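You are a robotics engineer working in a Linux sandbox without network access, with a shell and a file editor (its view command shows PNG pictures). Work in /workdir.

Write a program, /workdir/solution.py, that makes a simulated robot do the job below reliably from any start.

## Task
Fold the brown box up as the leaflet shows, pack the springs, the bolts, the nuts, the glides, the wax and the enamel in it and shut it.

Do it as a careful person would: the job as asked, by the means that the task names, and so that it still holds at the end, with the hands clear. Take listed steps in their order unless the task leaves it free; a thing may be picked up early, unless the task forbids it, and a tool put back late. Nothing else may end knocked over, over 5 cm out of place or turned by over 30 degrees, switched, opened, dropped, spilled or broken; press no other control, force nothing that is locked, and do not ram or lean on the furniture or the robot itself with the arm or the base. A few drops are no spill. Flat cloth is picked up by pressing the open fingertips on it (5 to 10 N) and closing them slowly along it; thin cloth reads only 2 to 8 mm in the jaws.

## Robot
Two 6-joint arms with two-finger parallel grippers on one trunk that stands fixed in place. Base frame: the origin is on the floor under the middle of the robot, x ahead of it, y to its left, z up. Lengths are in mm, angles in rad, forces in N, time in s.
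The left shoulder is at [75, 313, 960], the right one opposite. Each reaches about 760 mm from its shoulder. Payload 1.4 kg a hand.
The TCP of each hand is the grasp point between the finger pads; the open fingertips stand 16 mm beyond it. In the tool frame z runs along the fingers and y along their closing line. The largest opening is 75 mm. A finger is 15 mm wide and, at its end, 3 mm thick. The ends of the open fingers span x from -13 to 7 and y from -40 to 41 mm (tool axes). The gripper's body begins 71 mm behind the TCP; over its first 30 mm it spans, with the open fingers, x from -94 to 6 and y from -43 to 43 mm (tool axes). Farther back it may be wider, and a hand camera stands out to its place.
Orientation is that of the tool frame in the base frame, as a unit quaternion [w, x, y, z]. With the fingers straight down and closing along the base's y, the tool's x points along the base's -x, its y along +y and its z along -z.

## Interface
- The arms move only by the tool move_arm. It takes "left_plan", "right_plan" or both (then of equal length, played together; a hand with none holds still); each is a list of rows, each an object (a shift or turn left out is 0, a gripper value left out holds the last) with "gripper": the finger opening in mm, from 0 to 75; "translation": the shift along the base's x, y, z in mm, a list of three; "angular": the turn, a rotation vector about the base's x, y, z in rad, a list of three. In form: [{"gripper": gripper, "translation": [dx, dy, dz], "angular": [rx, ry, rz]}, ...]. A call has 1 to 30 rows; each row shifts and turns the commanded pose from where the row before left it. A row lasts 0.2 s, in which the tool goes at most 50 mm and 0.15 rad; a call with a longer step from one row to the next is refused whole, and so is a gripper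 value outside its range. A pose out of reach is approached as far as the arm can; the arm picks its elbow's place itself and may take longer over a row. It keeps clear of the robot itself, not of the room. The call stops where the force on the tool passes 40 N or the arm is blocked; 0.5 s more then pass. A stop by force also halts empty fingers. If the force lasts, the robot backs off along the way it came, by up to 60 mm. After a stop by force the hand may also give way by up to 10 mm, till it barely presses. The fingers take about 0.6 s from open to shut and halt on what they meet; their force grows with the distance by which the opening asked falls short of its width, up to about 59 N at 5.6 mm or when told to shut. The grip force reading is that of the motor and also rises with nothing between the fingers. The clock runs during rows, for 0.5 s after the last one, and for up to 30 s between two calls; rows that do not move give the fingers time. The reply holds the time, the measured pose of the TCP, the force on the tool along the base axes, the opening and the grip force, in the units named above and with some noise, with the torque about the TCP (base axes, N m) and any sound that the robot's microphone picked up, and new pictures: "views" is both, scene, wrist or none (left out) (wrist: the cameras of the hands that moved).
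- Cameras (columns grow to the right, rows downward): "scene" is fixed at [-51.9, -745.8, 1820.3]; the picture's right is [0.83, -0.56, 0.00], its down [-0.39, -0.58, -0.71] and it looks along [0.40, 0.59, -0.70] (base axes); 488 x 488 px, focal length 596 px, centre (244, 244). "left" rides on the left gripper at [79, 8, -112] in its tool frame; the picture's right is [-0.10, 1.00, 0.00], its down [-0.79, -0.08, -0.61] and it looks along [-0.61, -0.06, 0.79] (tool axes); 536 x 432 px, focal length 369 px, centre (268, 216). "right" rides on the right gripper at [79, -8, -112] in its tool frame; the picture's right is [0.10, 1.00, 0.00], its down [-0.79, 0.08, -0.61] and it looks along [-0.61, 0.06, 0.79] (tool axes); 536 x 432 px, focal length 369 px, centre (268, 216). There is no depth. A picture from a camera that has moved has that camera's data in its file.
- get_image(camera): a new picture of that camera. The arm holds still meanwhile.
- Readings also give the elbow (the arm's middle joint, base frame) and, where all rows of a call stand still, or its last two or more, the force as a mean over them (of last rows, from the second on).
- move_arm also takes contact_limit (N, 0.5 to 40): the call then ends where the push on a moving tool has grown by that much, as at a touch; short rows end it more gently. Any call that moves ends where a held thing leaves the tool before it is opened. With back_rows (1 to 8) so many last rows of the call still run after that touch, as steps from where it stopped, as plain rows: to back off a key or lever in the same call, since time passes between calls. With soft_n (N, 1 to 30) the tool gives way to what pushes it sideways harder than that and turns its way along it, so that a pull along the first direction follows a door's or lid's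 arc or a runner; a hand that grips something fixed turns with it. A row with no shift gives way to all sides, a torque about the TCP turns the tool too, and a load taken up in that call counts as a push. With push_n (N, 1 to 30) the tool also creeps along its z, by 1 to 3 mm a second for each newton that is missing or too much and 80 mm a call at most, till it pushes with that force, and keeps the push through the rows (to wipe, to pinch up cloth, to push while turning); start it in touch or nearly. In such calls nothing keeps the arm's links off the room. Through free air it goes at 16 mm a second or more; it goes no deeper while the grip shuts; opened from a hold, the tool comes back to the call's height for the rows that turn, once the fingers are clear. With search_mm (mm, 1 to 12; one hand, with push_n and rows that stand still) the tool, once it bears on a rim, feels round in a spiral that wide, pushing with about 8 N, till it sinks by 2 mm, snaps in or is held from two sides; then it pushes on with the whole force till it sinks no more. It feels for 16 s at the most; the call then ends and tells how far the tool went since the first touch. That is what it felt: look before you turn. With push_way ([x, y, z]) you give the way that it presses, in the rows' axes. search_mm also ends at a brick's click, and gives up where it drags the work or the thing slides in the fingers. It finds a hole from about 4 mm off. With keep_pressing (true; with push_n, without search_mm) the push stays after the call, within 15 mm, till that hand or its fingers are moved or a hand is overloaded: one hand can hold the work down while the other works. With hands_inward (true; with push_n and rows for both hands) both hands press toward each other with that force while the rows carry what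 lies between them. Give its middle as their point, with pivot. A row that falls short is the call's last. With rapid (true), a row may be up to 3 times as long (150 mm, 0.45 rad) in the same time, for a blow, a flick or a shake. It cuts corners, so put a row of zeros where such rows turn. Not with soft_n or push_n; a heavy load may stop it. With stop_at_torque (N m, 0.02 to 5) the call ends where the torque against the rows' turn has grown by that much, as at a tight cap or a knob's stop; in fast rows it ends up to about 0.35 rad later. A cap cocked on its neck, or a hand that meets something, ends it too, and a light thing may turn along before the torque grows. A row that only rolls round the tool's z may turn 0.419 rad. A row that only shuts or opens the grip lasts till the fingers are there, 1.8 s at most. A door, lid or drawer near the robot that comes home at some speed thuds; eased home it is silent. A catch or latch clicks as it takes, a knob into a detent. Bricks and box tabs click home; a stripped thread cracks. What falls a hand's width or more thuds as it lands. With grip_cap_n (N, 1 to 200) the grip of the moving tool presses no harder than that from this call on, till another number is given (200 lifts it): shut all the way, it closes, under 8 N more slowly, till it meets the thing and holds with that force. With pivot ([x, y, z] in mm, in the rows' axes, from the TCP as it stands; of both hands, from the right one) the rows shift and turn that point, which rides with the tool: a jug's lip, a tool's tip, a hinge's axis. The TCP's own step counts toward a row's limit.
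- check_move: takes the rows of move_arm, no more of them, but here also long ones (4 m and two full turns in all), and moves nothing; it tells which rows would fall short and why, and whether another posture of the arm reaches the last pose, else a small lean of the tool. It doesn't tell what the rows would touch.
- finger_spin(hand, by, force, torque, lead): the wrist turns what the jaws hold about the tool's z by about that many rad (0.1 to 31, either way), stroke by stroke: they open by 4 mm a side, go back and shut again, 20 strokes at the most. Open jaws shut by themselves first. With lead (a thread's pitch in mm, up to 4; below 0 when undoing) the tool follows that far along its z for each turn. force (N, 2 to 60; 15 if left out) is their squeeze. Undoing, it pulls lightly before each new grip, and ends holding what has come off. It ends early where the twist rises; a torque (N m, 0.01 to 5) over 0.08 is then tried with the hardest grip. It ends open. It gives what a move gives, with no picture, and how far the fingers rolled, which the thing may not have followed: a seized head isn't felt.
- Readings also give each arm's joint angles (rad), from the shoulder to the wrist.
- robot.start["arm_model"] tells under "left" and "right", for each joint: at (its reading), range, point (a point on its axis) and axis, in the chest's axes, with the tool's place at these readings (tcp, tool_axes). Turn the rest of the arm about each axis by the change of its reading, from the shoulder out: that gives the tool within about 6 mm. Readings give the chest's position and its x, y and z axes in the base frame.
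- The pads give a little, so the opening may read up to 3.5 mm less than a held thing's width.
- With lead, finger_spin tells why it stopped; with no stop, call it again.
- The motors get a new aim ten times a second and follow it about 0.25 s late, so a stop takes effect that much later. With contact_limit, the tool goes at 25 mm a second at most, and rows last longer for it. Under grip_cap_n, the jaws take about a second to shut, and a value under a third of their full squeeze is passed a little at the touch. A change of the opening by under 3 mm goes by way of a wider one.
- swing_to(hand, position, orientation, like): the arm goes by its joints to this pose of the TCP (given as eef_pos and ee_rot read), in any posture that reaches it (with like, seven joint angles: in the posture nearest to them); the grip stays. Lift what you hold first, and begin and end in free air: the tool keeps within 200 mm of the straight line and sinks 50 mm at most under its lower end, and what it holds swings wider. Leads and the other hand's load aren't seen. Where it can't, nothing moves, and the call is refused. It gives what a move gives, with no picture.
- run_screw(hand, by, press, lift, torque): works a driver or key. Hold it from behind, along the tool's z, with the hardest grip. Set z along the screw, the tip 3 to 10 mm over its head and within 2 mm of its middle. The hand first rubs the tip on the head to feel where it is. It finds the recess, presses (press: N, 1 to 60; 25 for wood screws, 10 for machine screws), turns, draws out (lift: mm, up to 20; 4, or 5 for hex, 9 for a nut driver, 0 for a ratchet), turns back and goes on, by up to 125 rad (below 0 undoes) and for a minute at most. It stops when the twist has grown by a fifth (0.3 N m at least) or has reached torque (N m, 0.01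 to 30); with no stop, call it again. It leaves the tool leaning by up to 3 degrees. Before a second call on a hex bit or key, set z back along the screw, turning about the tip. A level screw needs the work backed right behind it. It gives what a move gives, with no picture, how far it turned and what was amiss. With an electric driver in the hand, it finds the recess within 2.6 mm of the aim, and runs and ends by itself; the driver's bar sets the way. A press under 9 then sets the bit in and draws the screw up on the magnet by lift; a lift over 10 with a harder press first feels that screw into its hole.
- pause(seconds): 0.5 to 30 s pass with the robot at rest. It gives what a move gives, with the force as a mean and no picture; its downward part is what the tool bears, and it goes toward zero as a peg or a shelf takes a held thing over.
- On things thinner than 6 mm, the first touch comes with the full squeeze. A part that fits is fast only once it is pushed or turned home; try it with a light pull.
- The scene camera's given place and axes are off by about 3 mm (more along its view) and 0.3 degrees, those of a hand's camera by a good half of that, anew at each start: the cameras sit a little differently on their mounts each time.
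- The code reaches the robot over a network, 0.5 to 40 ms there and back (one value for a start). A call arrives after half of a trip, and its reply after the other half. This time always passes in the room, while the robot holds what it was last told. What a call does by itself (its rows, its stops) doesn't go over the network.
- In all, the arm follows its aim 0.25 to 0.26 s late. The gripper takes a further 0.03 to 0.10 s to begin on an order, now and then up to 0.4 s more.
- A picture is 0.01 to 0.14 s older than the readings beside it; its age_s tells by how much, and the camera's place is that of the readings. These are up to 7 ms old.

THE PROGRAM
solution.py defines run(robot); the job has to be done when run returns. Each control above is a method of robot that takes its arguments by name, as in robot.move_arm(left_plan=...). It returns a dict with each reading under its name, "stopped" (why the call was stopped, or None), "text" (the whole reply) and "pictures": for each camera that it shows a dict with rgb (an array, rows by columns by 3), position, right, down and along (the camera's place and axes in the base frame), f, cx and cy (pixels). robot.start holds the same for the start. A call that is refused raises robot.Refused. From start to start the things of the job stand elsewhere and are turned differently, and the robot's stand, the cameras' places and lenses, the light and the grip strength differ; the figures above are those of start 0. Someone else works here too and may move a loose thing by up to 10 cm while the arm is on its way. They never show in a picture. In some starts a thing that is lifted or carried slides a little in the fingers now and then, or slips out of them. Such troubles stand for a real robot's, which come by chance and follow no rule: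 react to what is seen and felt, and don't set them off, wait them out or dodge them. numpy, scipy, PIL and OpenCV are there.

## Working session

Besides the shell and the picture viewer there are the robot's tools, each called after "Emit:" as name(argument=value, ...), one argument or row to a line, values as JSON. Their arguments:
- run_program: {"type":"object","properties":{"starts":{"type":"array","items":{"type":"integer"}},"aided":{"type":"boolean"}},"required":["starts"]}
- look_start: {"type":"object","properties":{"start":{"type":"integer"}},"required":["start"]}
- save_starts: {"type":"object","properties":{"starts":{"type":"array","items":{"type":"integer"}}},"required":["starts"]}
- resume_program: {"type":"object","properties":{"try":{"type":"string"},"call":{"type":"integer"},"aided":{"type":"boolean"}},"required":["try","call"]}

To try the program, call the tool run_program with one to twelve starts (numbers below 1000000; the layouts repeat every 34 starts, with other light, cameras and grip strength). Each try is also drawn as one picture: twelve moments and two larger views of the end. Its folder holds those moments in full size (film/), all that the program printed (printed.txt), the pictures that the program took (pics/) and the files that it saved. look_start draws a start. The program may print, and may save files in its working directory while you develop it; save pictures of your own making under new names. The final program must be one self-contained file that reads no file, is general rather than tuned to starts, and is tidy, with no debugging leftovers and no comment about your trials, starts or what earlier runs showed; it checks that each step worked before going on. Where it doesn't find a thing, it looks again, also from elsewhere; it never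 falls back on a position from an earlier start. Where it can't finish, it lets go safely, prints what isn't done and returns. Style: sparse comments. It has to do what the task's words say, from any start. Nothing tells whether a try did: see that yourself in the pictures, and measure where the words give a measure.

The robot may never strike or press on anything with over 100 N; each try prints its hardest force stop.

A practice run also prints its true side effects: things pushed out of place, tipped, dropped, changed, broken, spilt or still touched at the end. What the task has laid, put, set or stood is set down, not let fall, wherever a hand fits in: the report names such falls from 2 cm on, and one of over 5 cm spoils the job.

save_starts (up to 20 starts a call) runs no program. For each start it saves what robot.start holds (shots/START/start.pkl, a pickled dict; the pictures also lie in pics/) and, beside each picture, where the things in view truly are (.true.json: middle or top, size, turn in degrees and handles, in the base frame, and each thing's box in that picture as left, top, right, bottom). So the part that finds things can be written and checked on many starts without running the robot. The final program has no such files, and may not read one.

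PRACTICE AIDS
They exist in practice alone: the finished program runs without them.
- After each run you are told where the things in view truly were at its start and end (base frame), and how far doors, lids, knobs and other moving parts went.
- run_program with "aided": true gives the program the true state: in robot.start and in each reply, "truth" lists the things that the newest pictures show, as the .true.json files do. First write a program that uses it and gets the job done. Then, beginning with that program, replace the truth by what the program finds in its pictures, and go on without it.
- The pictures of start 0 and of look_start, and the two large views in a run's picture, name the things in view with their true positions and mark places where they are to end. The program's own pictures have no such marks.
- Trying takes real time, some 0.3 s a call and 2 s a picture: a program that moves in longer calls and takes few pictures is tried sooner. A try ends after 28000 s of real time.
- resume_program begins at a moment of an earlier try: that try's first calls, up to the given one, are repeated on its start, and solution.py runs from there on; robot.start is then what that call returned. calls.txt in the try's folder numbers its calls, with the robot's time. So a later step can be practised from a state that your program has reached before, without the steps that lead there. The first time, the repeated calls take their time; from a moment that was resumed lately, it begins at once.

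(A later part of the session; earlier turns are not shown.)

Emit:
run_program(
  starts=[63,68,37,39,41,42,45,47,48,50,53,66],
  aided=false,
)

```text
start 63: the program ran to its end; ended at 1792 s after 682 calls; force stops 0; side effects: none; picture: runs/062_start63/film.png
truly, at the start (base frame, mm): brown box middle [460.0, 152.0, 752.0], turned -180.0 degrees; springs middle [411.0, 529.0, 748.0], turned -176.0 degrees; brown box inside top [460.0, 150.0, 754.0], turned -180.0 degrees; bolts middle [362.0, 454.0, 761.0], turned 90.0 degrees; nuts middle [580.0, 508.0, 758.0], turned -35.0 degrees; glides middle [622.0, -211.0, 761.0], turned -10.0 degrees; wax middle [320.0, -369.0, 757.0], turned 60.0 degrees; enamel middle [459.0, -315.0, 760.0], turned -3.0 degrees; brown box lid flap middle [460.0, -203.0, 752.0], turned to 0.0 degrees (shut 90.0, open 0.0); brown box right lid wing middle [342.0, -93.0, 752.0], turned to 0.0 degrees (shut 90.0, open 0.0); brown box right front ear middle [332.0, 274.0, 752.0], turned to -0.0 degrees (shut 90.0, open 0.0); brown box inner wall middle [460.0, 334.0, 752.0], turned to 0.0 degrees (shut 90.0, open 0.0); brown box wall top middle [460.0, 305.0, 752.0], turned to -0.0 degrees (shut 90.0, open 0.0); brown box lid middle [460.0, -89.0, 752.0], turned to 0.0 degrees (shut 90.0, open 0.0); brown box front wall middle [460.0, 275.0, 752.0], turned to -0.0 degrees (shut 90.0, open 0.0)
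truly, at the end (base frame, mm): brown box wall top middle [418.0, 245.0, 806.0], turned to 82.8 degrees (shut 90.0, open 0.0); brown box front wall middle [418.0, 248.0, 779.0], turned to 89.5 degrees (shut 90.0, open 0.0); brown box inner wall middle [418.0, 241.0, 780.0], turned to 96.3 degrees (shut 90.0, open 0.0); brown box lid flap middle [418.0, 236.0, 777.0], turned to 85.6 degrees (shut 90.0, open 0.0); brown box right side middle [319.0, 149.0, 779.0], turned to 90.5 degrees (shut 90.0, open 0.0); brown box right lid wing middle [324.0, 145.0, 781.0], turned to 92.2 degrees (shut 90.0, open 0.0); brown box lid middle [420.0, 144.0, 802.0], turned to 94.3 degrees (shut 90.0, open 0.0); brown box left side middle [521.0, 153.0, 779.0], turned to 90.1 degrees (shut 90.0, open 0.0)
truly, parts that move: brown box lid flap turns from 90 (shut) to 0 (open) degrees: 0 at the start, 0 to 135.2 on the way, 85.6 at the end; brown box right lid wing turns from 90 (shut) to 0 (open) degrees: 0 at the start, 0 to 154.6 on the way, 92.2 at the end; brown box right front ear turns from 90 (shut) to 0 (open) degrees: -0 at the start, -26.4 to 151.1 on the way, 89.6 at the end; brown box inner wall turns from 90 (shut) to 0 (open) degrees: 0 at the start, 0 to 110.3 on the way, 96.3 at the end; brown box wall top turns from 90 (shut) to 0 (open) degrees: -0 at the start, -0 to 98.7 on the way, 82.8 at the end; brown box lid turns from 90 (shut) to 0 (open) degrees: 0 at the start, -1.7 to 94.3 on the way, 94.3 at the end; brown box front wall turns from 90 (shut) to 0 (open) degrees: -0 at the start, -0 to 90.6 on the way, 89.5 at the end; brown box right side turns from 90 (shut) to 0 (open) degrees: 0 at the start, 0 to 152.1 on the way, 90.5 at the end

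start 68: the program ran to its end; ended at 1813 s after 699 calls; force stops 0; side effects: none; picture: runs/062_start68/film.png
truly, at the start (base frame, mm): brown box middle [489.0, 143.0, 752.0], turned -180.0 degrees; springs middle [640.0, 504.0, 757.0], turned -135.0 degrees; brown box inside top [489.0, 142.0, 754.0], turned -180.0 degrees; bolts middle [509.0, 406.0, 761.0], turned -152.0 degrees; nuts middle [353.0, 497.0, 759.0], turned -113.0 degrees; glides middle [635.0, -345.0, 761.0], turned -88.0 degrees; wax middle [580.0, -361.0, 760.0], turned 8.0 degrees; enamel middle [682.0, -265.0, 757.0], turned -92.0 degrees; brown box right front ear middle [361.0, 265.0, 752.0], turned to -0.0 degrees (shut 90.0, open 0.0); brown box lid flap middle [491.0, -211.0, 752.0], turned to 0.0 degrees (shut 90.0, open 0.0); brown box inner wall middle [488.0, 326.0, 752.0], turned to 0.0 degrees (shut 90.0, open 0.0); brown box right lid wing middle [373.0, -102.0, 752.0], turned to 0.0 degrees (shut 90.0, open 0.0); brown box wall top middle [488.0, 297.0, 752.0], turned to 0.0 degrees (shut 90.0, open 0.0); brown box front wall middle [489.0, 267.0, 752.0], turned to -0.0 degrees (shut 90.0, open 0.0); brown box lid middle [490.0, -98.0, 752.0], turned to 0.0 degrees (shut 90.0, open 0.0); brown box right side middle [361.0, 143.0, 752.0], turned to 0.0 degrees (shut 90.0, open 0.0)
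truly, at the end (base frame, mm): brown box wall top middle [432.0, 230.0, 806.0], turned to 87.5 degrees (shut 90.0, open 0.0); brown box front wall middle [432.0, 233.0, 779.0], turned to 89.5 degrees (shut 90.0, open 0.0); brown box inner wall middle [432.0, 226.0, 780.0], turned to 91.7 degrees (shut 90.0, open 0.0); brown box lid flap middle [432.0, 222.0, 777.0], turned to 85.5 degrees (shut 90.0, open 0.0); brown box right side middle [334.0, 133.0, 779.0], turned to 89.9 degrees (shut 90.0, open 0.0); brown box right lid wing middle [339.0, 128.0, 781.0], turned to 90.3 degrees (shut 90.0, open 0.0); brown box lid middle [436.0, 130.0, 802.0], turned to 94.3 degrees (shut 90.0, open 0.0)
truly, parts that move: brown box right front ear turns from 90 (shut) to 0 (open) degrees: -0 at the start, -44.4 to 150.5 on the way, 89.6 at the end; brown box lid flap turns from 90 (shut) to 0 (open) degrees: 0 at the start, 0 to 141 on the way, 85.5 at the end; brown box inner wall turns from 90 (shut) to 0 (open) degrees: 0 at the start, 0 to 110.9 on the way, 91.7 at the end; brown box right lid wing turns from 90 (shut) to 0 (open) degrees: 0 at the start, 0 to 152.3 on the way, 90.3 at the end; brown box wall top turns from 90 (shut) to 0 (open) degrees: 0 at the start, 0 to 98.6 on the way, 87.5 at the end; brown box front wall turns from 90 (shut) to 0 (open) degrees: -0 at the start, -0 to 90.5 on the way, 89.5 at the end; brown box lid turns from 90 (shut) to 0 (open) degrees: 0 at the start, -1.7 to 94.3 on the way, 94.3 at the end; brown box right side turns from 90 (shut) to 0 (open) degrees: 0 at the start, 0 to 150.7 on the way, 89.9 at the end

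start 37: the program ran to its end; ended at 1832 s after 704 calls; force stops 0; side effects: none; picture: runs/062_start37/film.png
truly, at the start (base frame, mm): brown box middle [501.0, 49.0, 752.0], turned 179.0 degrees; springs middle [637.0, 367.0, 759.0], turned -161.0 degrees; brown box inside top [501.0, 47.0, 754.0], turned 179.0 degrees; bolts middle [393.0, 433.0, 755.0], turned 101.0 degrees; nuts middle [313.0, 43.0, 755.0], turned 102.0 degrees; glides middle [352.0, -410.0, 761.0], turned -78.0 degrees; wax middle [434.0, -475.0, 756.0], turned -141.0 degrees; enamel middle [518.0, -392.0, 760.0], turned 175.0 degrees; brown box right front ear middle [376.0, 174.0, 752.0], turned to -0.0 degrees (shut 90.0, open 0.0); brown box right side middle [373.0, 52.0, 752.0], turned to 0.0 degrees (shut 90.0, open 0.0); brown box right back ear middle [370.0, -71.0, 752.0], turned to 0.0 degrees (shut 90.0, open 0.0); brown box right lid wing middle [377.0, -193.0, 752.0], turned to 0.0 degrees (shut 90.0, open 0.0); brown box front wall middle [504.0, 172.0, 752.0], turned to -0.0 degrees (shut 90.0, open 0.0); brown box wall top middle [504.0, 202.0, 752.0], turned to 0.0 degrees (shut 90.0, open 0.0); brown box back wall middle [498.0, -75.0, 752.0], turned to -0.0 degrees (shut 90.0, open 0.0); brown box lid middle [495.0, -193.0, 752.0], turned to 0.0 degrees (shut 90.0, open 0.0)
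truly, at the end (base frame, mm): brown box wall top middle [447.0, 131.0, 806.0], turned to 89.6 degrees (shut 90.0, open 0.0); brown box front wall middle [447.0, 134.0, 779.0], turned to 89.5 degrees (shut 90.0, open 0.0); brown box lid flap middle [447.0, 123.0, 789.0], turned to 88.7 degrees (shut 90.0, open 0.0); brown box inner wall middle [447.0, 127.0, 779.0], turned to 89.7 degrees (shut 90.0, open 0.0); brown box right side middle [346.0, 39.0, 779.0], turned to 90.8 degrees (shut 90.0, open 0.0); brown box right lid wing middle [350.0, 35.0, 788.0], turned to 90.0 degrees (shut 90.0, open 0.0)
truly, parts that move: brown box right front ear turns from 90 (shut) to 0 (open) degrees: -0 at the start, -26.6 to 148.3 on the way, 89.6 at the end; brown box right side turns from 90 (shut) to 0 (open) degrees: 0 at the start, 0 to 152.2 on the way, 90.8 at the end; brown box right back ear turns from 90 (shut) to 0 (open) degrees: 0 at the start, -26.6 to 148 on the way, 90 at the end; brown box right lid wing turns from 90 (shut) to 0 (open) degrees: 0 at the start, 0 to 153.5 on the way, 90 at the end; brown box front wall turns from 90 (shut) to 0 (open) degrees: -0 at the start, -0 to 90.5 on the way, 89.5 at the end; brown box wall top turns from 90 (shut) to 0 (open) degrees: 0 at the start, 0 to 98.7 on the way, 89.6 at the end; brown box back wall turns from 90 (shut) to 0 (open) degrees: -0 at the start, -0.1 to 90.5 on the way, 87.5 at the end; brown box lid turns from 90 (shut) to 0 (open) degrees: 0 at the start, -1.6 to 94.3 on the way, 90.7 at the end

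start 39: the program ran to its end; ended at 1902 s after 735 calls; force stops 0; side effects: none; picture: runs/062_start39/film.png
truly, at the start (base frame, mm): brown box middle [448.0, 119.0, 752.0], turned 179.0 degrees; springs middle [564.0, 470.0, 758.0], turned 59.0 degrees; brown box inside top [448.0, 118.0, 754.0], turned 179.0 degrees; bolts middle [439.0, 493.0, 756.0], turned -153.0 degrees; nuts middle [305.0, 469.0, 760.0], turned 158.0 degrees; glides middle [621.0, -262.0, 758.0], turned 49.0 degrees; wax middle [437.0, -403.0, 756.0], turned 175.0 degrees; enamel middle [293.0, -344.0, 760.0], turned 86.0 degrees; brown box right front ear middle [322.0, 244.0, 752.0], turned to -0.0 degrees (shut 90.0, open 0.0); brown box right side middle [319.0, 122.0, 752.0], turned to 0.0 degrees (shut 90.0, open 0.0); brown box front wall middle [450.0, 243.0, 752.0], turned to -0.0 degrees (shut 90.0, open 0.0); brown box wall top middle [450.0, 273.0, 752.0], turned to 0.0 degrees (shut 90.0, open 0.0); brown box right back ear middle [317.0, -1.0, 752.0], turned to 0.0 degrees (shut 90.0, open 0.0); brown box inner wall middle [451.0, 302.0, 752.0], turned to 0.0 degrees (shut 90.0, open 0.0); packing board middle [446.0, 38.0, 745.0], turned -91.0 degrees; brown box lid flap middle [441.0, -235.0, 752.0], turned to 0.0 degrees (shut 90.0, open 0.0)
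truly, at the end (base frame, mm): brown box wall top middle [424.0, 225.0, 806.0], turned to 84.5 degrees (shut 90.0, open 0.0); brown box front wall middle [424.0, 228.0, 779.0], turned to 89.5 degrees (shut 90.0, open 0.0); brown box inner wall middle [424.0, 221.0, 780.0], turned to 94.7 degrees (shut 90.0, open 0.0); brown box lid flap middle [424.0, 216.0, 777.0], turned to 85.6 degrees (shut 90.0, open 0.0); brown box right side middle [322.0, 132.0, 779.0], turned to 90.0 degrees (shut 90.0, open 0.0); brown box right lid wing middle [327.0, 128.0, 781.0], turned to 92.5 degrees (shut 90.0, open 0.0); brown box lid middle [424.0, 124.0, 802.0], turned to 94.3 degrees (shut 90.0, open 0.0)
truly, parts that move: brown box right front ear turns from 90 (shut) to 0 (open) degrees: -0 at the start, -38.8 to 151.6 on the way, 89.6 at the end; brown box right side turns from 90 (shut) to 0 (open) degrees: 0 at the start, 0 to 157.9 on the way, 90 at the end; brown box front wall turns from 90 (shut) to 0 (open) degrees: -0 at the start, -0 to 90.5 on the way, 89.5 at the end; brown box wall top turns from 90 (shut) to 0 (open) degrees: 0 at the start, -1.5 to 97.8 on the way, 84.5 at the end; brown box right back ear turns from 90 (shut) to 0 (open) degrees: 0 at the start, -68.9 to 146.3 on the way, 90 at the end; brown box inner wall turns from 90 (shut) to 0 (open) degrees: 0 at the start, -1.1 to 110.7 on the way, 94.7 at the end; brown box lid flap turns from 90 (shut) to 0 (open) degrees: 0 at the start, 0 to 137.8 on the way, 85.6 at the end; brown box right lid wing turns from 90 (shut) to 0 (open) degrees: 0 at the start, 0 to 157.9 on the way, 92.5 at the end

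start 41: the program ran to its end; ended at 2947 s after 1034 calls; force stops 0; side effects: none; picture: runs/062_start41/film.png
truly, at the start (base frame, mm): brown box middle [360.0, 38.0, 752.0], turned -180.0 degrees; springs middle [524.0, 380.0, 759.0], turned -98.0 degrees; brown box inside top [360.0, 36.0, 754.0], turned -180.0 degrees; glides middle [287.0, -369.0, 761.0], turned -173.0 degrees; wax middle [242.0, -497.0, 749.0], turned -29.0 degrees; enamel middle [356.0, -434.0, 760.0], turned -13.0 degrees; brown box back wall middle [360.0, -86.0, 752.0], turned to -0.0 degrees (shut 90.0, open 0.0); brown box right back ear middle [232.0, -86.0, 752.0], turned to 0.0 degrees (shut 90.0, open 0.0); brown box lid middle [361.0, -204.0, 752.0], turned to 0.0 degrees (shut 90.0, open 0.0); brown box right lid wing middle [243.0, -208.0, 752.0], turned to 0.0 degrees (shut 90.0, open 0.0); packing board middle [360.0, -44.0, 745.0], turned -90.0 degrees; brown box right front ear middle [231.0, 159.0, 752.0], turned to -0.0 degrees (shut 90.0, open 0.0); brown box right side middle [231.0, 37.0, 752.0], turned to 0.0 degrees (shut 90.0, open 0.0); brown box front wall middle [359.0, 161.0, 752.0], turned to -0.0 degrees (shut 90.0, open 0.0); brown box left back ear middle [488.0, -84.0, 752.0], turned to 0.0 degrees (shut 90.0, open 0.0); brown box wall top middle [358.0, 191.0, 752.0], turned to -0.0 degrees (shut 90.0, open 0.0)
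truly, at the end (base frame, mm): brown box middle [369.0, 35.0, 752.0], turned -179.0 degrees; springs middle [412.0, 56.0, 762.0], turned 76.0 degrees; brown box inside top [369.0, 33.0, 754.0], turned -179.0 degrees; nuts middle [367.0, 86.0, 763.0], turned 75.0 degrees; glides middle [319.0, 30.0, 764.0], turned -180.0 degrees; wax middle [366.0, -25.0, 763.0], turned -150.0 degrees; enamel middle [316.0, -24.0, 763.0], turned 125.0 degrees; brown box lid flap middle [375.0, -320.0, 752.0], turned to 0.0 degrees (shut 90.0, open 0.0); brown box right lid wing middle [255.0, -212.0, 753.0], turned to 0.0 degrees (shut 90.0, open 0.0); brown box wall top middle [368.0, 128.0, 806.0], turned to 79.9 degrees (shut 90.0, open 0.0); brown box lid middle [373.0, -206.0, 753.0], turned to -0.1 degrees (shut 90.0, open 0.0); brown box front wall middle [368.0, 132.0, 779.0], turned to 89.6 degrees (shut 90.0, open 0.0); brown box inner wall middle [368.0, 125.0, 781.0], turned to 99.2 degrees (shut 90.0, open 0.0); brown box left lid wing middle [491.0, -208.0, 753.0], turned to 0.0 degrees (shut 90.0, open 0.0); brown box right side middle [268.0, 33.0, 779.0], turned to 90.2 degrees (shut 90.0, open 0.0); brown box back wall middle [371.0, -88.0, 753.0], turned to 0.1 degrees (shut 90.0, open 0.0)
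truly, parts that move: brown box back wall turns from 90 (shut) to 0 (open) degrees: -0 at the start, -0 to 0.1 on the way, 0.1 at the end; brown box right back ear turns from 90 (shut) to 0 (open) degrees: 0 at the start, -67.3 to 146.5 on the way, 86.8 at the end; brown box lid turns from 90 (shut) to 0 (open) degrees: 0 at the start, -0.1 to 0 on the way, -0.1 at the end; brown box right lid wing turns from 90 (shut) to 0 (open) degrees: 0 at the start, 0 to 0 on the way, 0 at the end; brown box right front ear turns from 90 (shut) to 0 (open) degrees: -0 at the start, -67.3 to 146.2 on the way, 89.6 at the end; brown box right side turns from 90 (shut) to 0 (open) degrees: 0 at the start, 0 to 157.5 on the way, 90.2 at the end; brown box front wall turns from 90 (shut) to 0 (open) degrees: -0 at the start, -0 to 90.5 on the way, 89.6 at the end; brown box left back ear turns from 90 (shut) to 0 (open) degrees: 0 at the start, -52.5 to 148.3 on the way, 83.4 at the end
bolts: the bolts cannot be put in place
bolts: the bolts cannot be put in place
not packed: bolts
bolts: the bolts cannot be put in place
bolts: the bolts cannot be put in place
not packed: bolts
bolts: the bolts cannot be put in place
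bolts: the bolts cannot be put in place
Not done: packing, the wings and the flap, shutting the lid (not packed: bolts)

start 42: the program ran to its end; ended at 1688 s after 652 calls; force stops 0; side effects: none; picture: runs/062_start42/film.png
truly, at the start (base frame, mm): brown box middle [410.0, 13.0, 752.0], turned 180.0 degrees; springs middle [477.0, 322.0, 759.0], turned 179.0 degrees; brown box inside top [410.0, 12.0, 754.0], turned 180.0 degrees; bolts middle [270.0, 244.0, 761.0], turned -9.0 degrees; nuts middle [544.0, 385.0, 749.0], turned 78.0 degrees; glides middle [283.0, -495.0, 761.0], turned -91.0 degrees; wax middle [273.0, -352.0, 760.0], turned 66.0 degrees; enamel middle [422.0, -506.0, 757.0], turned 163.0 degrees; brown box lid flap middle [408.0, -341.0, 752.0], turned to 0.0 degrees (shut 90.0, open 0.0); brown box right lid wing middle [291.0, -231.0, 752.0], turned to 0.0 degrees (shut 90.0, open 0.0); brown box inner wall middle [411.0, 196.0, 752.0], turned to 0.0 degrees (shut 90.0, open 0.0); brown box lid middle [409.0, -228.0, 752.0], turned to 0.0 degrees (shut 90.0, open 0.0); brown box right front ear middle [283.0, 137.0, 752.0], turned to -0.0 degrees (shut 90.0, open 0.0); brown box wall top middle [411.0, 167.0, 752.0], turned to -0.0 degrees (shut 90.0, open 0.0); brown box front wall middle [411.0, 137.0, 752.0], turned to -0.0 degrees (shut 90.0, open 0.0); brown box right back ear middle [281.0, -108.0, 752.0], turned to 0.0 degrees (shut 90.0, open 0.0)
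truly, at the end (base frame, mm): brown box wall top middle [420.0, 107.0, 806.0], turned to 86.4 degrees (shut 90.0, open 0.0); brown box front wall middle [420.0, 110.0, 779.0], turned to 89.5 degrees (shut 90.0, open 0.0); brown box inner wall middle [420.0, 103.0, 780.0], turned to 92.8 degrees (shut 90.0, open 0.0); brown box lid flap middle [421.0, 99.0, 777.0], turned to 85.5 degrees (shut 90.0, open 0.0); brown box right side middle [323.0, 10.0, 779.0], turned to 91.0 degrees (shut 90.0, open 0.0); brown box right lid wing middle [328.0, 6.0, 781.0], turned to 91.9 degrees (shut 90.0, open 0.0); brown box lid middle [424.0, 7.0, 802.0], turned to 94.3 degrees (shut 90.0, open 0.0)
truly, parts that move: brown box lid flap turns from 90 (shut) to 0 (open) degrees: 0 at the start, 0 to 138.2 on the way, 85.5 at the end; brown box right lid wing turns from 90 (shut) to 0 (open) degrees: 0 at the start, 0 to 155.7 on the way, 91.9 at the end; brown box inner wall turns from 90 (shut) to 0 (open) degrees: 0 at the start, 0 to 108.4 on the way, 92.8 at the end; brown box lid turns from 90 (shut) to 0 (open) degrees: 0 at the start, -1.6 to 94.3 on the way, 94.3 at the end; brown box right front ear turns from 90 (shut) to 0 (open) degrees: -0 at the start, -55.1 to 147.4 on the way, 89.6 at the end; brown box wall top turns from 90 (shut) to 0 (open) degrees: -0 at the start, -0 to 97.8 on the way, 86.4 at the end; brown box front wall turns from 90 (shut) to 0 (open) degrees: -0 at the start, -0 to 90.5 on the way, 89.5 at the end; brown box right back ear turns from 90 (shut) to 0 (open) degrees: 0 at the start, -55.1 to 147.4 on the way, 90 at the end

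start 45: the program ran to its end; ended at 1766 s after 659 calls; force stops 0; side effects: none; picture: runs/062_start45/film.png
truly, at the start (base frame, mm): brown box middle [360.0, 102.0, 752.0], turned -180.0 degrees; springs middle [495.0, 463.0, 757.0], turned 150.0 degrees; brown box inside top [360.0, 100.0, 754.0], turned -180.0 degrees; bolts middle [313.0, 468.0, 757.0], turned -30.0 degrees; nuts middle [407.0, 363.0, 760.0], turned -55.0 degrees; glides middle [519.0, -400.0, 761.0], turned -78.0 degrees; wax middle [251.0, -451.0, 749.0], turned -102.0 degrees; enamel middle [350.0, -397.0, 760.0], turned 17.0 degrees; brown box front wall middle [360.0, 225.0, 752.0], turned to -0.0 degrees (shut 90.0, open 0.0); brown box wall top middle [360.0, 255.0, 752.0], turned to 0.0 degrees (shut 90.0, open 0.0); brown box inner wall middle [360.0, 284.0, 752.0], turned to 0.0 degrees (shut 90.0, open 0.0); brown box right front ear middle [232.0, 224.0, 752.0], turned to -0.0 degrees (shut 90.0, open 0.0); brown box right side middle [232.0, 102.0, 752.0], turned to 0.0 degrees (shut 90.0, open 0.0); brown box left front ear middle [488.0, 224.0, 752.0], turned to -0.0 degrees (shut 90.0, open 0.0); brown box left side middle [488.0, 102.0, 752.0], turned to 0.0 degrees (shut 90.0, open 0.0); brown box lid flap middle [360.0, -253.0, 752.0], turned to 0.0 degrees (shut 90.0, open 0.0)
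truly, at the end (base frame, mm): brown box wall top middle [361.0, 185.0, 806.0], turned to 89.5 degrees (shut 90.0, open 0.0); brown box front wall middle [361.0, 189.0, 779.0], turned to 89.5 degrees (shut 90.0, open 0.0); brown box inner wall middle [362.0, 181.0, 780.0], turned to 89.8 degrees (shut 90.0, open 0.0); brown box lid flap middle [362.0, 177.0, 777.0], turned to 85.5 degrees (shut 90.0, open 0.0); brown box right side middle [264.0, 87.0, 779.0], turned to 90.1 degrees (shut 90.0, open 0.0); brown box right lid wing middle [269.0, 83.0, 781.0], turned to 91.4 degrees (shut 90.0, open 0.0); brown box lid middle [366.0, 85.0, 802.0], turned to 94.3 degrees (shut 90.0, open 0.0)
truly, parts that move: brown box front wall turns from 90 (shut) to 0 (open) degrees: -0 at the start, -0 to 90.6 on the way, 89.5 at the end; brown box wall top turns from 90 (shut) to 0 (open) degrees: 0 at the start, 0 to 97.8 on the way, 89.5 at the end; brown box inner wall turns from 90 (shut) to 0 (open) degrees: 0 at the start, 0 to 110.5 on the way, 89.8 at the end; brown box right front ear turns from 90 (shut) to 0 (open) degrees: -0 at the start, -68 to 151.1 on the way, 89.6 at the end; brown box right side turns from 90 (shut) to 0 (open) degrees: 0 at the start, 0 to 157.7 on the way, 90.1 at the end; brown box left front ear turns from 90 (shut) to 0 (open) degrees: -0 at the start, -63.9 to 151 on the way, 89.6 at the end; brown box left side turns from 90 (shut) to 0 (open) degrees: 0 at the start, 0 to 156.3 on the way, 91.1 at the end; brown box lid flap turns from 90 (shut) to 0 (open) degrees: 0 at the start, 0 to 134.1 on the way, 85.5 at the end

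start 47: the program ran to its end; ended at 1849 s after 733 calls; force stops 0; side effects: none; picture: runs/062_start47/film.png
truly, at the start (base frame, mm): brown box middle [460.0, 102.0, 752.0], turned -180.0 degrees; springs middle [530.0, 480.0, 755.0], turned 61.0 degrees; brown box inside top [460.0, 100.0, 754.0], turned -180.0 degrees; bolts middle [401.0, 467.0, 757.0], turned 119.0 degrees; nuts middle [293.0, 324.0, 760.0], turned -147.0 degrees; glides middle [490.0, -369.0, 761.0], turned 28.0 degrees; wax middle [374.0, -441.0, 749.0], turned 166.0 degrees; enamel middle [276.0, -154.0, 755.0], turned 131.0 degrees; brown box right front ear middle [332.0, 224.0, 752.0], turned to -0.0 degrees (shut 90.0, open 0.0); brown box right side middle [332.0, 102.0, 752.0], turned to 0.0 degrees (shut 90.0, open 0.0); brown box front wall middle [460.0, 225.0, 752.0], turned to -0.0 degrees (shut 90.0, open 0.0); brown box wall top middle [460.0, 255.0, 752.0], turned to -0.0 degrees (shut 90.0, open 0.0); brown box inner wall middle [460.0, 284.0, 752.0], turned to 0.0 degrees (shut 90.0, open 0.0); packing board middle [460.0, 20.0, 745.0], turned -90.0 degrees; brown box right back ear middle [332.0, -21.0, 752.0], turned to 0.0 degrees (shut 90.0, open 0.0); brown box back wall middle [460.0, -22.0, 752.0], turned to -0.0 degrees (shut 90.0, open 0.0)
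truly, at the end (base frame, mm): brown box wall top middle [427.0, 199.0, 805.0], turned to 93.7 degrees (shut 90.0, open 0.0); brown box front wall middle [427.0, 203.0, 779.0], turned to 89.5 degrees (shut 90.0, open 0.0); brown box inner wall middle [427.0, 196.0, 779.0], turned to 85.5 degrees (shut 90.0, open 0.0); brown box lid flap middle [427.0, 191.0, 777.0], turned to 85.5 degrees (shut 90.0, open 0.0); brown box right side middle [327.0, 105.0, 779.0], turned to 89.7 degrees (shut 90.0, open 0.0); brown box right lid wing middle [331.0, 101.0, 781.0], turned to 90.0 degrees (shut 90.0, open 0.0); brown box lid middle [428.0, 99.0, 802.0], turned to 94.3 degrees (shut 90.0, open 0.0)
truly, parts that move: brown box right front ear turns from 90 (shut) to 0 (open) degrees: -0 at the start, -41.9 to 152.1 on the way, 89.6 at the end; brown box right side turns from 90 (shut) to 0 (open) degrees: 0 at the start, 0 to 150.1 on the way, 89.7 at the end; brown box front wall turns from 90 (shut) to 0 (open) degrees: -0 at the start, -0 to 90.5 on the way, 89.5 at the end; brown box wall top turns from 90 (shut) to 0 (open) degrees: -0 at the start, -0 to 98.8 on the way, 93.7 at the end; brown box inner wall turns from 90 (shut) to 0 (open) degrees: 0 at the start, 0 to 108.9 on the way, 85.5 at the end; brown box right back ear turns from 90 (shut) to 0 (open) degrees: 0 at the start, -21.5 to 144.6 on the way, 90 at the end; brown box back wall turns from 90 (shut) to 0 (open) degrees: -0 at the start, -0.1 to 90.5 on the way, 87.8 at the end; brown box lid flap turns from 90 (shut) to 0 (open) degrees: 0 at the start, 0 to 131 on the way, 85.5 at the end

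start 48: the program ran to its end; ended at 1782 s after 699 calls; force stops 0; side effects: none; picture: runs/062_start48/film.png
truly, at the start (base frame, mm): brown box middle [449.0, 136.0, 752.0], turned 180.0 degrees; springs middle [632.0, 454.0, 756.0], turned -84.0 degrees; brown box inside top [449.0, 135.0, 754.0], turned 180.0 degrees; bolts middle [344.0, 516.0, 755.0], turned -26.0 degrees; nuts middle [432.0, 396.0, 760.0], turned 150.0 degrees; glides middle [475.0, -449.0, 750.0], turned -178.0 degrees; wax middle [383.0, -284.0, 760.0], turned 105.0 degrees; enamel middle [564.0, -443.0, 749.0], turned 119.0 degrees; brown box right front ear middle [322.0, 259.0, 752.0], turned to -0.0 degrees (shut 90.0, open 0.0); brown box inner wall middle [450.0, 319.0, 752.0], turned to 0.0 degrees (shut 90.0, open 0.0); brown box lid flap middle [448.0, -218.0, 752.0], turned to 0.0 degrees (shut 90.0, open 0.0); brown box wall top middle [450.0, 290.0, 752.0], turned to 0.0 degrees (shut 90.0, open 0.0); brown box front wall middle [450.0, 260.0, 752.0], turned to -0.0 degrees (shut 90.0, open 0.0); brown box right lid wing middle [331.0, -108.0, 752.0], turned to 0.0 degrees (shut 90.0, open 0.0); brown box right side middle [321.0, 137.0, 752.0], turned to 0.0 degrees (shut 90.0, open 0.0); brown box lid middle [449.0, -105.0, 752.0], turned to 0.0 degrees (shut 90.0, open 0.0)
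truly, at the end (base frame, mm): brown box wall top middle [417.0, 230.0, 806.0], turned to 83.0 degrees (shut 90.0, open 0.0); brown box front wall middle [417.0, 233.0, 779.0], turned to 89.5 degrees (shut 90.0, open 0.0); brown box inner wall middle [417.0, 226.0, 780.0], turned to 96.2 degrees (shut 90.0, open 0.0); brown box lid flap middle [417.0, 221.0, 777.0], turned to 85.5 degrees (shut 90.0, open 0.0); brown box right side middle [318.0, 134.0, 779.0], turned to 91.0 degrees (shut 90.0, open 0.0); brown box right lid wing middle [323.0, 130.0, 781.0], turned to 91.5 degrees (shut 90.0, open 0.0); brown box lid middle [419.0, 129.0, 802.0], turned to 94.3 degrees (shut 90.0, open 0.0); brown box left side middle [521.0, 138.0, 779.0], turned to 89.6 degrees (shut 90.0, open 0.0)
truly, parts that move: brown box right front ear turns from 90 (shut) to 0 (open) degrees: -0 at the start, -33.4 to 151.3 on the way, 89.6 at the end; brown box inner wall turns from 90 (shut) to 0 (open) degrees: 0 at the start, 0 to 109.4 on the way, 96.2 at the end; brown box lid flap turns from 90 (shut) to 0 (open) degrees: 0 at the start, 0 to 139.1 on the way, 85.5 at the end; brown box wall top turns from 90 (shut) to 0 (open) degrees: 0 at the start, 0 to 97.9 on the way, 83 at the end; brown box front wall turns from 90 (shut) to 0 (open) degrees: -0 at the start, -0 to 90.6 on the way, 89.5 at the end; brown box right lid wing turns from 90 (shut) to 0 (open) degrees: 0 at the start, 0 to 153.7 on the way, 91.5 at the end; brown box right side turns from 90 (shut) to 0 (open) degrees: 0 at the start, 0 to 157.2 on the way, 91 at the end; brown box lid turns from 90 (shut) to 0 (open) degrees: 0 at the start, -1.9 to 94.3 on the way, 94.3 at the end

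start 50: the program ran to its end; ended at 1639 s after 644 calls; force stops 0; side effects: none; picture: runs/062_start50/film.png
truly, at the start (base frame, mm): brown box middle [410.0, 52.0, 752.0], turned -180.0 degrees; springs middle [384.0, 416.0, 755.0], turned 6.0 degrees; brown box inside top [410.0, 50.0, 754.0], turned -180.0 degrees; bolts middle [283.0, 342.0, 761.0], turned -69.0 degrees; nuts middle [542.0, 397.0, 760.0], turned -100.0 degrees; glides middle [514.0, -391.0, 761.0], turned 158.0 degrees; wax middle [258.0, -485.0, 749.0], turned -131.0 degrees; enamel middle [232.0, -373.0, 757.0], turned -51.0 degrees; brown box right lid wing middle [292.0, -193.0, 752.0], turned to 0.0 degrees (shut 90.0, open 0.0); brown box right back ear middle [282.0, -71.0, 752.0], turned to 0.0 degrees (shut 90.0, open 0.0); brown box lid middle [410.0, -190.0, 752.0], turned to 0.0 degrees (shut 90.0, open 0.0); brown box back wall middle [410.0, -72.0, 752.0], turned to -0.0 degrees (shut 90.0, open 0.0); packing board middle [410.0, -30.0, 745.0], turned -90.0 degrees; brown box right side middle [282.0, 52.0, 752.0], turned to 0.0 degrees (shut 90.0, open 0.0); brown box lid flap middle [410.0, -303.0, 752.0], turned to 0.0 degrees (shut 90.0, open 0.0); brown box left lid wing middle [528.0, -193.0, 752.0], turned to 0.0 degrees (shut 90.0, open 0.0)
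truly, at the end (base frame, mm): brown box wall top middle [413.0, 140.0, 806.0], turned to 83.7 degrees (shut 90.0, open 0.0); brown box front wall middle [413.0, 143.0, 779.0], turned to 89.5 degrees (shut 90.0, open 0.0); brown box inner wall middle [413.0, 136.0, 780.0], turned to 95.4 degrees (shut 90.0, open 0.0); brown box lid flap middle [413.0, 131.0, 777.0], turned to 85.5 degrees (shut 90.0, open 0.0); brown box right side middle [313.0, 44.0, 779.0], turned to 90.0 degrees (shut 90.0, open 0.0); brown box right lid wing middle [318.0, 40.0, 781.0], turned to 90.8 degrees (shut 90.0, open 0.0); brown box lid middle [415.0, 39.0, 802.0], turned to 94.3 degrees (shut 90.0, open 0.0)
truly, parts that move: brown box right lid wing turns from 90 (shut) to 0 (open) degrees: 0 at the start, 0 to 153.2 on the way, 90.8 at the end; brown box right back ear turns from 90 (shut) to 0 (open) degrees: 0 at the start, -56.5 to 149 on the way, 90 at the end; brown box lid turns from 90 (shut) to 0 (open) degrees: 0 at the start, -1.6 to 94.3 on the way, 94.3 at the end; brown box back wall turns from 90 (shut) to 0 (open) degrees: -0 at the start, -0.1 to 90.5 on the way, 87.8 at the end; brown box right side turns from 90 (shut) to 0 (open) degrees: 0 at the start, 0 to 154.1 on the way, 90 at the end; brown box lid flap turns from 90 (shut) to 0 (open) degrees: 0 at the start, 0 to 138.9 on the way, 85.5 at the end; brown box left lid wing turns from 90 (shut) to 0 (open) degrees: 0 at the start, 0 to 162.4 on the way, 96.3 at the end; brown box inner wall turns from 90 (shut) to 0 (open) degrees: 0 at the start, 0 to 110.9 on the way, 95.4 at the end

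start 53: the program ran to its end; ended at 1786 s after 684 calls; force stops 0; side effects: none; picture: runs/062_start53/film.png
truly, at the start (base frame, mm): brown box middle [461.0, 96.0, 752.0], turned 180.0 degrees; springs middle [602.0, 426.0, 759.0], turned -43.0 degrees; brown box inside top [461.0, 94.0, 754.0], turned 180.0 degrees; bolts middle [628.0, 306.0, 761.0], turned 38.0 degrees; nuts middle [295.0, 365.0, 760.0], turned 116.0 degrees; glides middle [506.0, -321.0, 761.0], turned 14.0 degrees; wax middle [295.0, -291.0, 760.0], turned -9.0 degrees; enamel middle [608.0, -374.0, 760.0], turned -114.0 degrees; brown box right front ear middle [334.0, 219.0, 752.0], turned to -0.0 degrees (shut 90.0, open 0.0); brown box right side middle [333.0, 96.0, 752.0], turned to 0.0 degrees (shut 90.0, open 0.0); brown box front wall middle [462.0, 219.0, 752.0], turned to -0.0 degrees (shut 90.0, open 0.0); brown box wall top middle [463.0, 249.0, 752.0], turned to -0.0 degrees (shut 90.0, open 0.0); brown box inner wall middle [463.0, 278.0, 752.0], turned to 0.0 degrees (shut 90.0, open 0.0); brown box right lid wing middle [342.0, -148.0, 752.0], turned to 0.0 degrees (shut 90.0, open 0.0); brown box right back ear middle [333.0, -26.0, 752.0], turned to 0.0 degrees (shut 90.0, open 0.0); packing board middle [461.0, 14.0, 745.0], turned -90.0 degrees
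truly, at the end (base frame, mm): brown box wall top middle [424.0, 191.0, 806.0], turned to 81.1 degrees (shut 90.0, open 0.0); brown box front wall middle [424.0, 194.0, 779.0], turned to 89.5 degrees (shut 90.0, open 0.0); brown box inner wall middle [424.0, 187.0, 780.0], turned to 98.0 degrees (shut 90.0, open 0.0); brown box lid flap middle [424.0, 183.0, 777.0], turned to 85.5 degrees (shut 90.0, open 0.0); brown box right side middle [324.0, 95.0, 779.0], turned to 89.8 degrees (shut 90.0, open 0.0); brown box right lid wing middle [330.0, 91.0, 781.0], turned to 91.9 degrees (shut 90.0, open 0.0); brown box lid middle [426.0, 90.0, 802.0], turned to 94.3 degrees (shut 90.0, open 0.0)
truly, parts that move: brown box right front ear turns from 90 (shut) to 0 (open) degrees: -0 at the start, -37.6 to 148.2 on the way, 89.6 at the end; brown box right side turns from 90 (shut) to 0 (open) degrees: 0 at the start, 0 to 157.3 on the way, 89.8 at the end; brown box front wall turns from 90 (shut) to 0 (open) degrees: -0 at the start, -0 to 90.6 on the way, 89.5 at the end; brown box wall top turns from 90 (shut) to 0 (open) degrees: -0 at the start, -1.4 to 98.4 on the way, 81.1 at the end; brown box inner wall turns from 90 (shut) to 0 (open) degrees: 0 at the start, -0.9 to 110.5 on the way, 98 at the end; brown box right lid wing turns from 90 (shut) to 0 (open) degrees: 0 at the start, 0 to 155 on the way, 91.9 at the end; brown box right back ear turns from 90 (shut) to 0 (open) degrees: 0 at the start, -66.8 to 146.1 on the way, 87.1 at the end; brown box lid turns from 90 (shut) to 0 (open) degrees: 0 at the start, -1.6 to 94.3 on the way, 94.3 at the end

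start 66: the program ran to its end; ended at 2271 s after 871 calls; force stops 0; side effects: none; picture: runs/062_start66/film.png
truly, at the start (base frame, mm): brown box middle [409.0, 203.0, 752.0], turned -179.0 degrees; springs middle [551.0, 421.0, 759.0], turned -87.0 degrees; brown box inside top [409.0, 202.0, 754.0], turned -179.0 degrees; bolts middle [508.0, 560.0, 758.0], turned -179.0 degrees; nuts middle [411.0, 476.0, 760.0], turned -47.0 degrees; glides middle [575.0, -259.0, 761.0], turned -98.0 degrees; wax middle [473.0, -321.0, 756.0], turned -175.0 degrees; enamel middle [267.0, -285.0, 760.0], turned 45.0 degrees; brown box right front ear middle [279.0, 324.0, 752.0], turned to -0.0 degrees (shut 90.0, open 0.0); brown box lid flap middle [413.0, -151.0, 752.0], turned to 0.0 degrees (shut 90.0, open 0.0); brown box inner wall middle [407.0, 386.0, 752.0], turned to 0.0 degrees (shut 90.0, open 0.0); brown box wall top middle [407.0, 356.0, 752.0], turned to 0.0 degrees (shut 90.0, open 0.0); brown box front wall middle [407.0, 327.0, 752.0], turned to -0.0 degrees (shut 90.0, open 0.0); brown box right lid wing middle [293.0, -43.0, 752.0], turned to 0.0 degrees (shut 90.0, open 0.0); brown box right side middle [280.0, 202.0, 752.0], turned to 0.0 degrees (shut 90.0, open 0.0); brown box lid middle [411.0, -38.0, 752.0], turned to 0.0 degrees (shut 90.0, open 0.0)
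truly, at the end (base frame, mm): brown box wall top middle [407.0, 274.0, 806.0], turned to 89.8 degrees (shut 90.0, open 0.0); brown box front wall middle [406.0, 277.0, 779.0], turned to 89.5 degrees (shut 90.0, open 0.0); brown box inner wall middle [407.0, 270.0, 779.0], turned to 89.4 degrees (shut 90.0, open 0.0); brown box lid flap middle [408.0, 265.0, 777.0], turned to 85.5 degrees (shut 90.0, open 0.0); brown box right side middle [316.0, 170.0, 779.0], turned to 90.4 degrees (shut 90.0, open 0.0); brown box right lid wing middle [321.0, 166.0, 781.0], turned to 90.7 degrees (shut 90.0, open 0.0); brown box lid middle [417.0, 174.0, 802.0], turned to 94.3 degrees (shut 90.0, open 0.0); brown box left side middle [517.0, 191.0, 779.0], turned to 90.3 degrees (shut 90.0, open 0.0); packing board middle [411.0, 120.0, 745.0], turned -89.0 degrees; brown box back wall middle [427.0, 84.0, 779.0], turned to 87.8 degrees (shut 90.0, open 0.0)
truly, parts that move: brown box right front ear turns from 90 (shut) to 0 (open) degrees: -0 at the start, -78.9 to 151.6 on the way, 89.6 at the end; brown box lid flap turns from 90 (shut) to 0 (open) degrees: 0 at the start, 0 to 139.3 on the way, 85.5 at the end; brown box inner wall turns from 90 (shut) to 0 (open) degrees: 0 at the start, -1.1 to 107.9 on the way, 89.4 at the end; brown box wall top turns from 90 (shut) to 0 (open) degrees: 0 at the start, -1.5 to 98.5 on the way, 89.8 at the end; brown box front wall turns from 90 (shut) to 0 (open) degrees: -0 at the start, -0 to 90.6 on the way, 89.5 at the end; brown box right lid wing turns from 90 (shut) to 0 (open) degrees: 0 at the start, 0 to 157.1 on the way, 90.7 at the end; brown box right side turns from 90 (shut) to 0 (open) degrees: 0 at the start, 0 to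 162.1 on the way, 90.4 at the end; brown box lid turns from 90 (shut) to 0 (open) degrees: 0 at the start, -1.7 to 94.3 on the way, 94.3 at the end
springs: the springs cannot be put in place
```

```bash
cd /workdir; ls runs | tail -20; ls runs/062_start41 runs/062_start41/pics | head -80; cat runs/062_start41/printed.txt; wc -l runs/062_start41/calls.txt
```

```text
061_start28
061_start29
061_start30
061_start33
061_start59
061_start65
061_start85
061_start86
062_start37
062_start39
062_start41
062_start42
062_start45
062_start47
062_start48
062_start50
062_start53
062_start63
062_start66
062_start68
runs/062_start41:
calls.txt
film
film.png
pics
printed.txt
solution.py

runs/062_start41/pics:
000_left.json
000_left.png
000_right.json
000_right.png
000_scene.json
000_scene.png
004_scene.json
004_scene.png
005_left.json
005_left.png
007_left.json
007_left.png
008_left.json
008_left.png
010_left.json
010_left.png
011_left.json
011_left.png
013_left.json
013_left.png
014_left.json
014_left.png
016_left.json
016_left.png
017_left.json
017_left.png
021_right.json
021_right.png
022_right.json
022_right.png
024_right.json
024_right.png
025_right.json
025_right.png
027_right.json
027_right.png
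028_right.json
028_right.png
030_right.json
030_right.png
031_right.json
031_right.png
033_right.json
033_right.png
036_scene.json
036_scene.png
037_left.json
037_left.png
040_right.json
040_right.png
043_left.json
043_left.png
044_left.json
044_left.png
047_right.json
047_right.png
050_left.json
050_left.png
053_right.json
053_right.png
056_left.json
056_left.png
070_left.json
070_left.png
070_right.json
070_right.png
070_scene.json
070_scene.png
082_left.json
082_left.png
082_right.json
bolts: the bolts cannot be put in place
bolts: the bolts cannot be put in place
not packed: bolts
bolts: the bolts cannot be put in place
bolts: the bolts cannot be put in place
not packed: bolts
bolts: the bolts cannot be put in place
bolts: the bolts cannot be put in place
Not done: packing, the wings and the flap, shutting the lid (not packed: bolts)
1034 runs/062_start41/calls.txt
```

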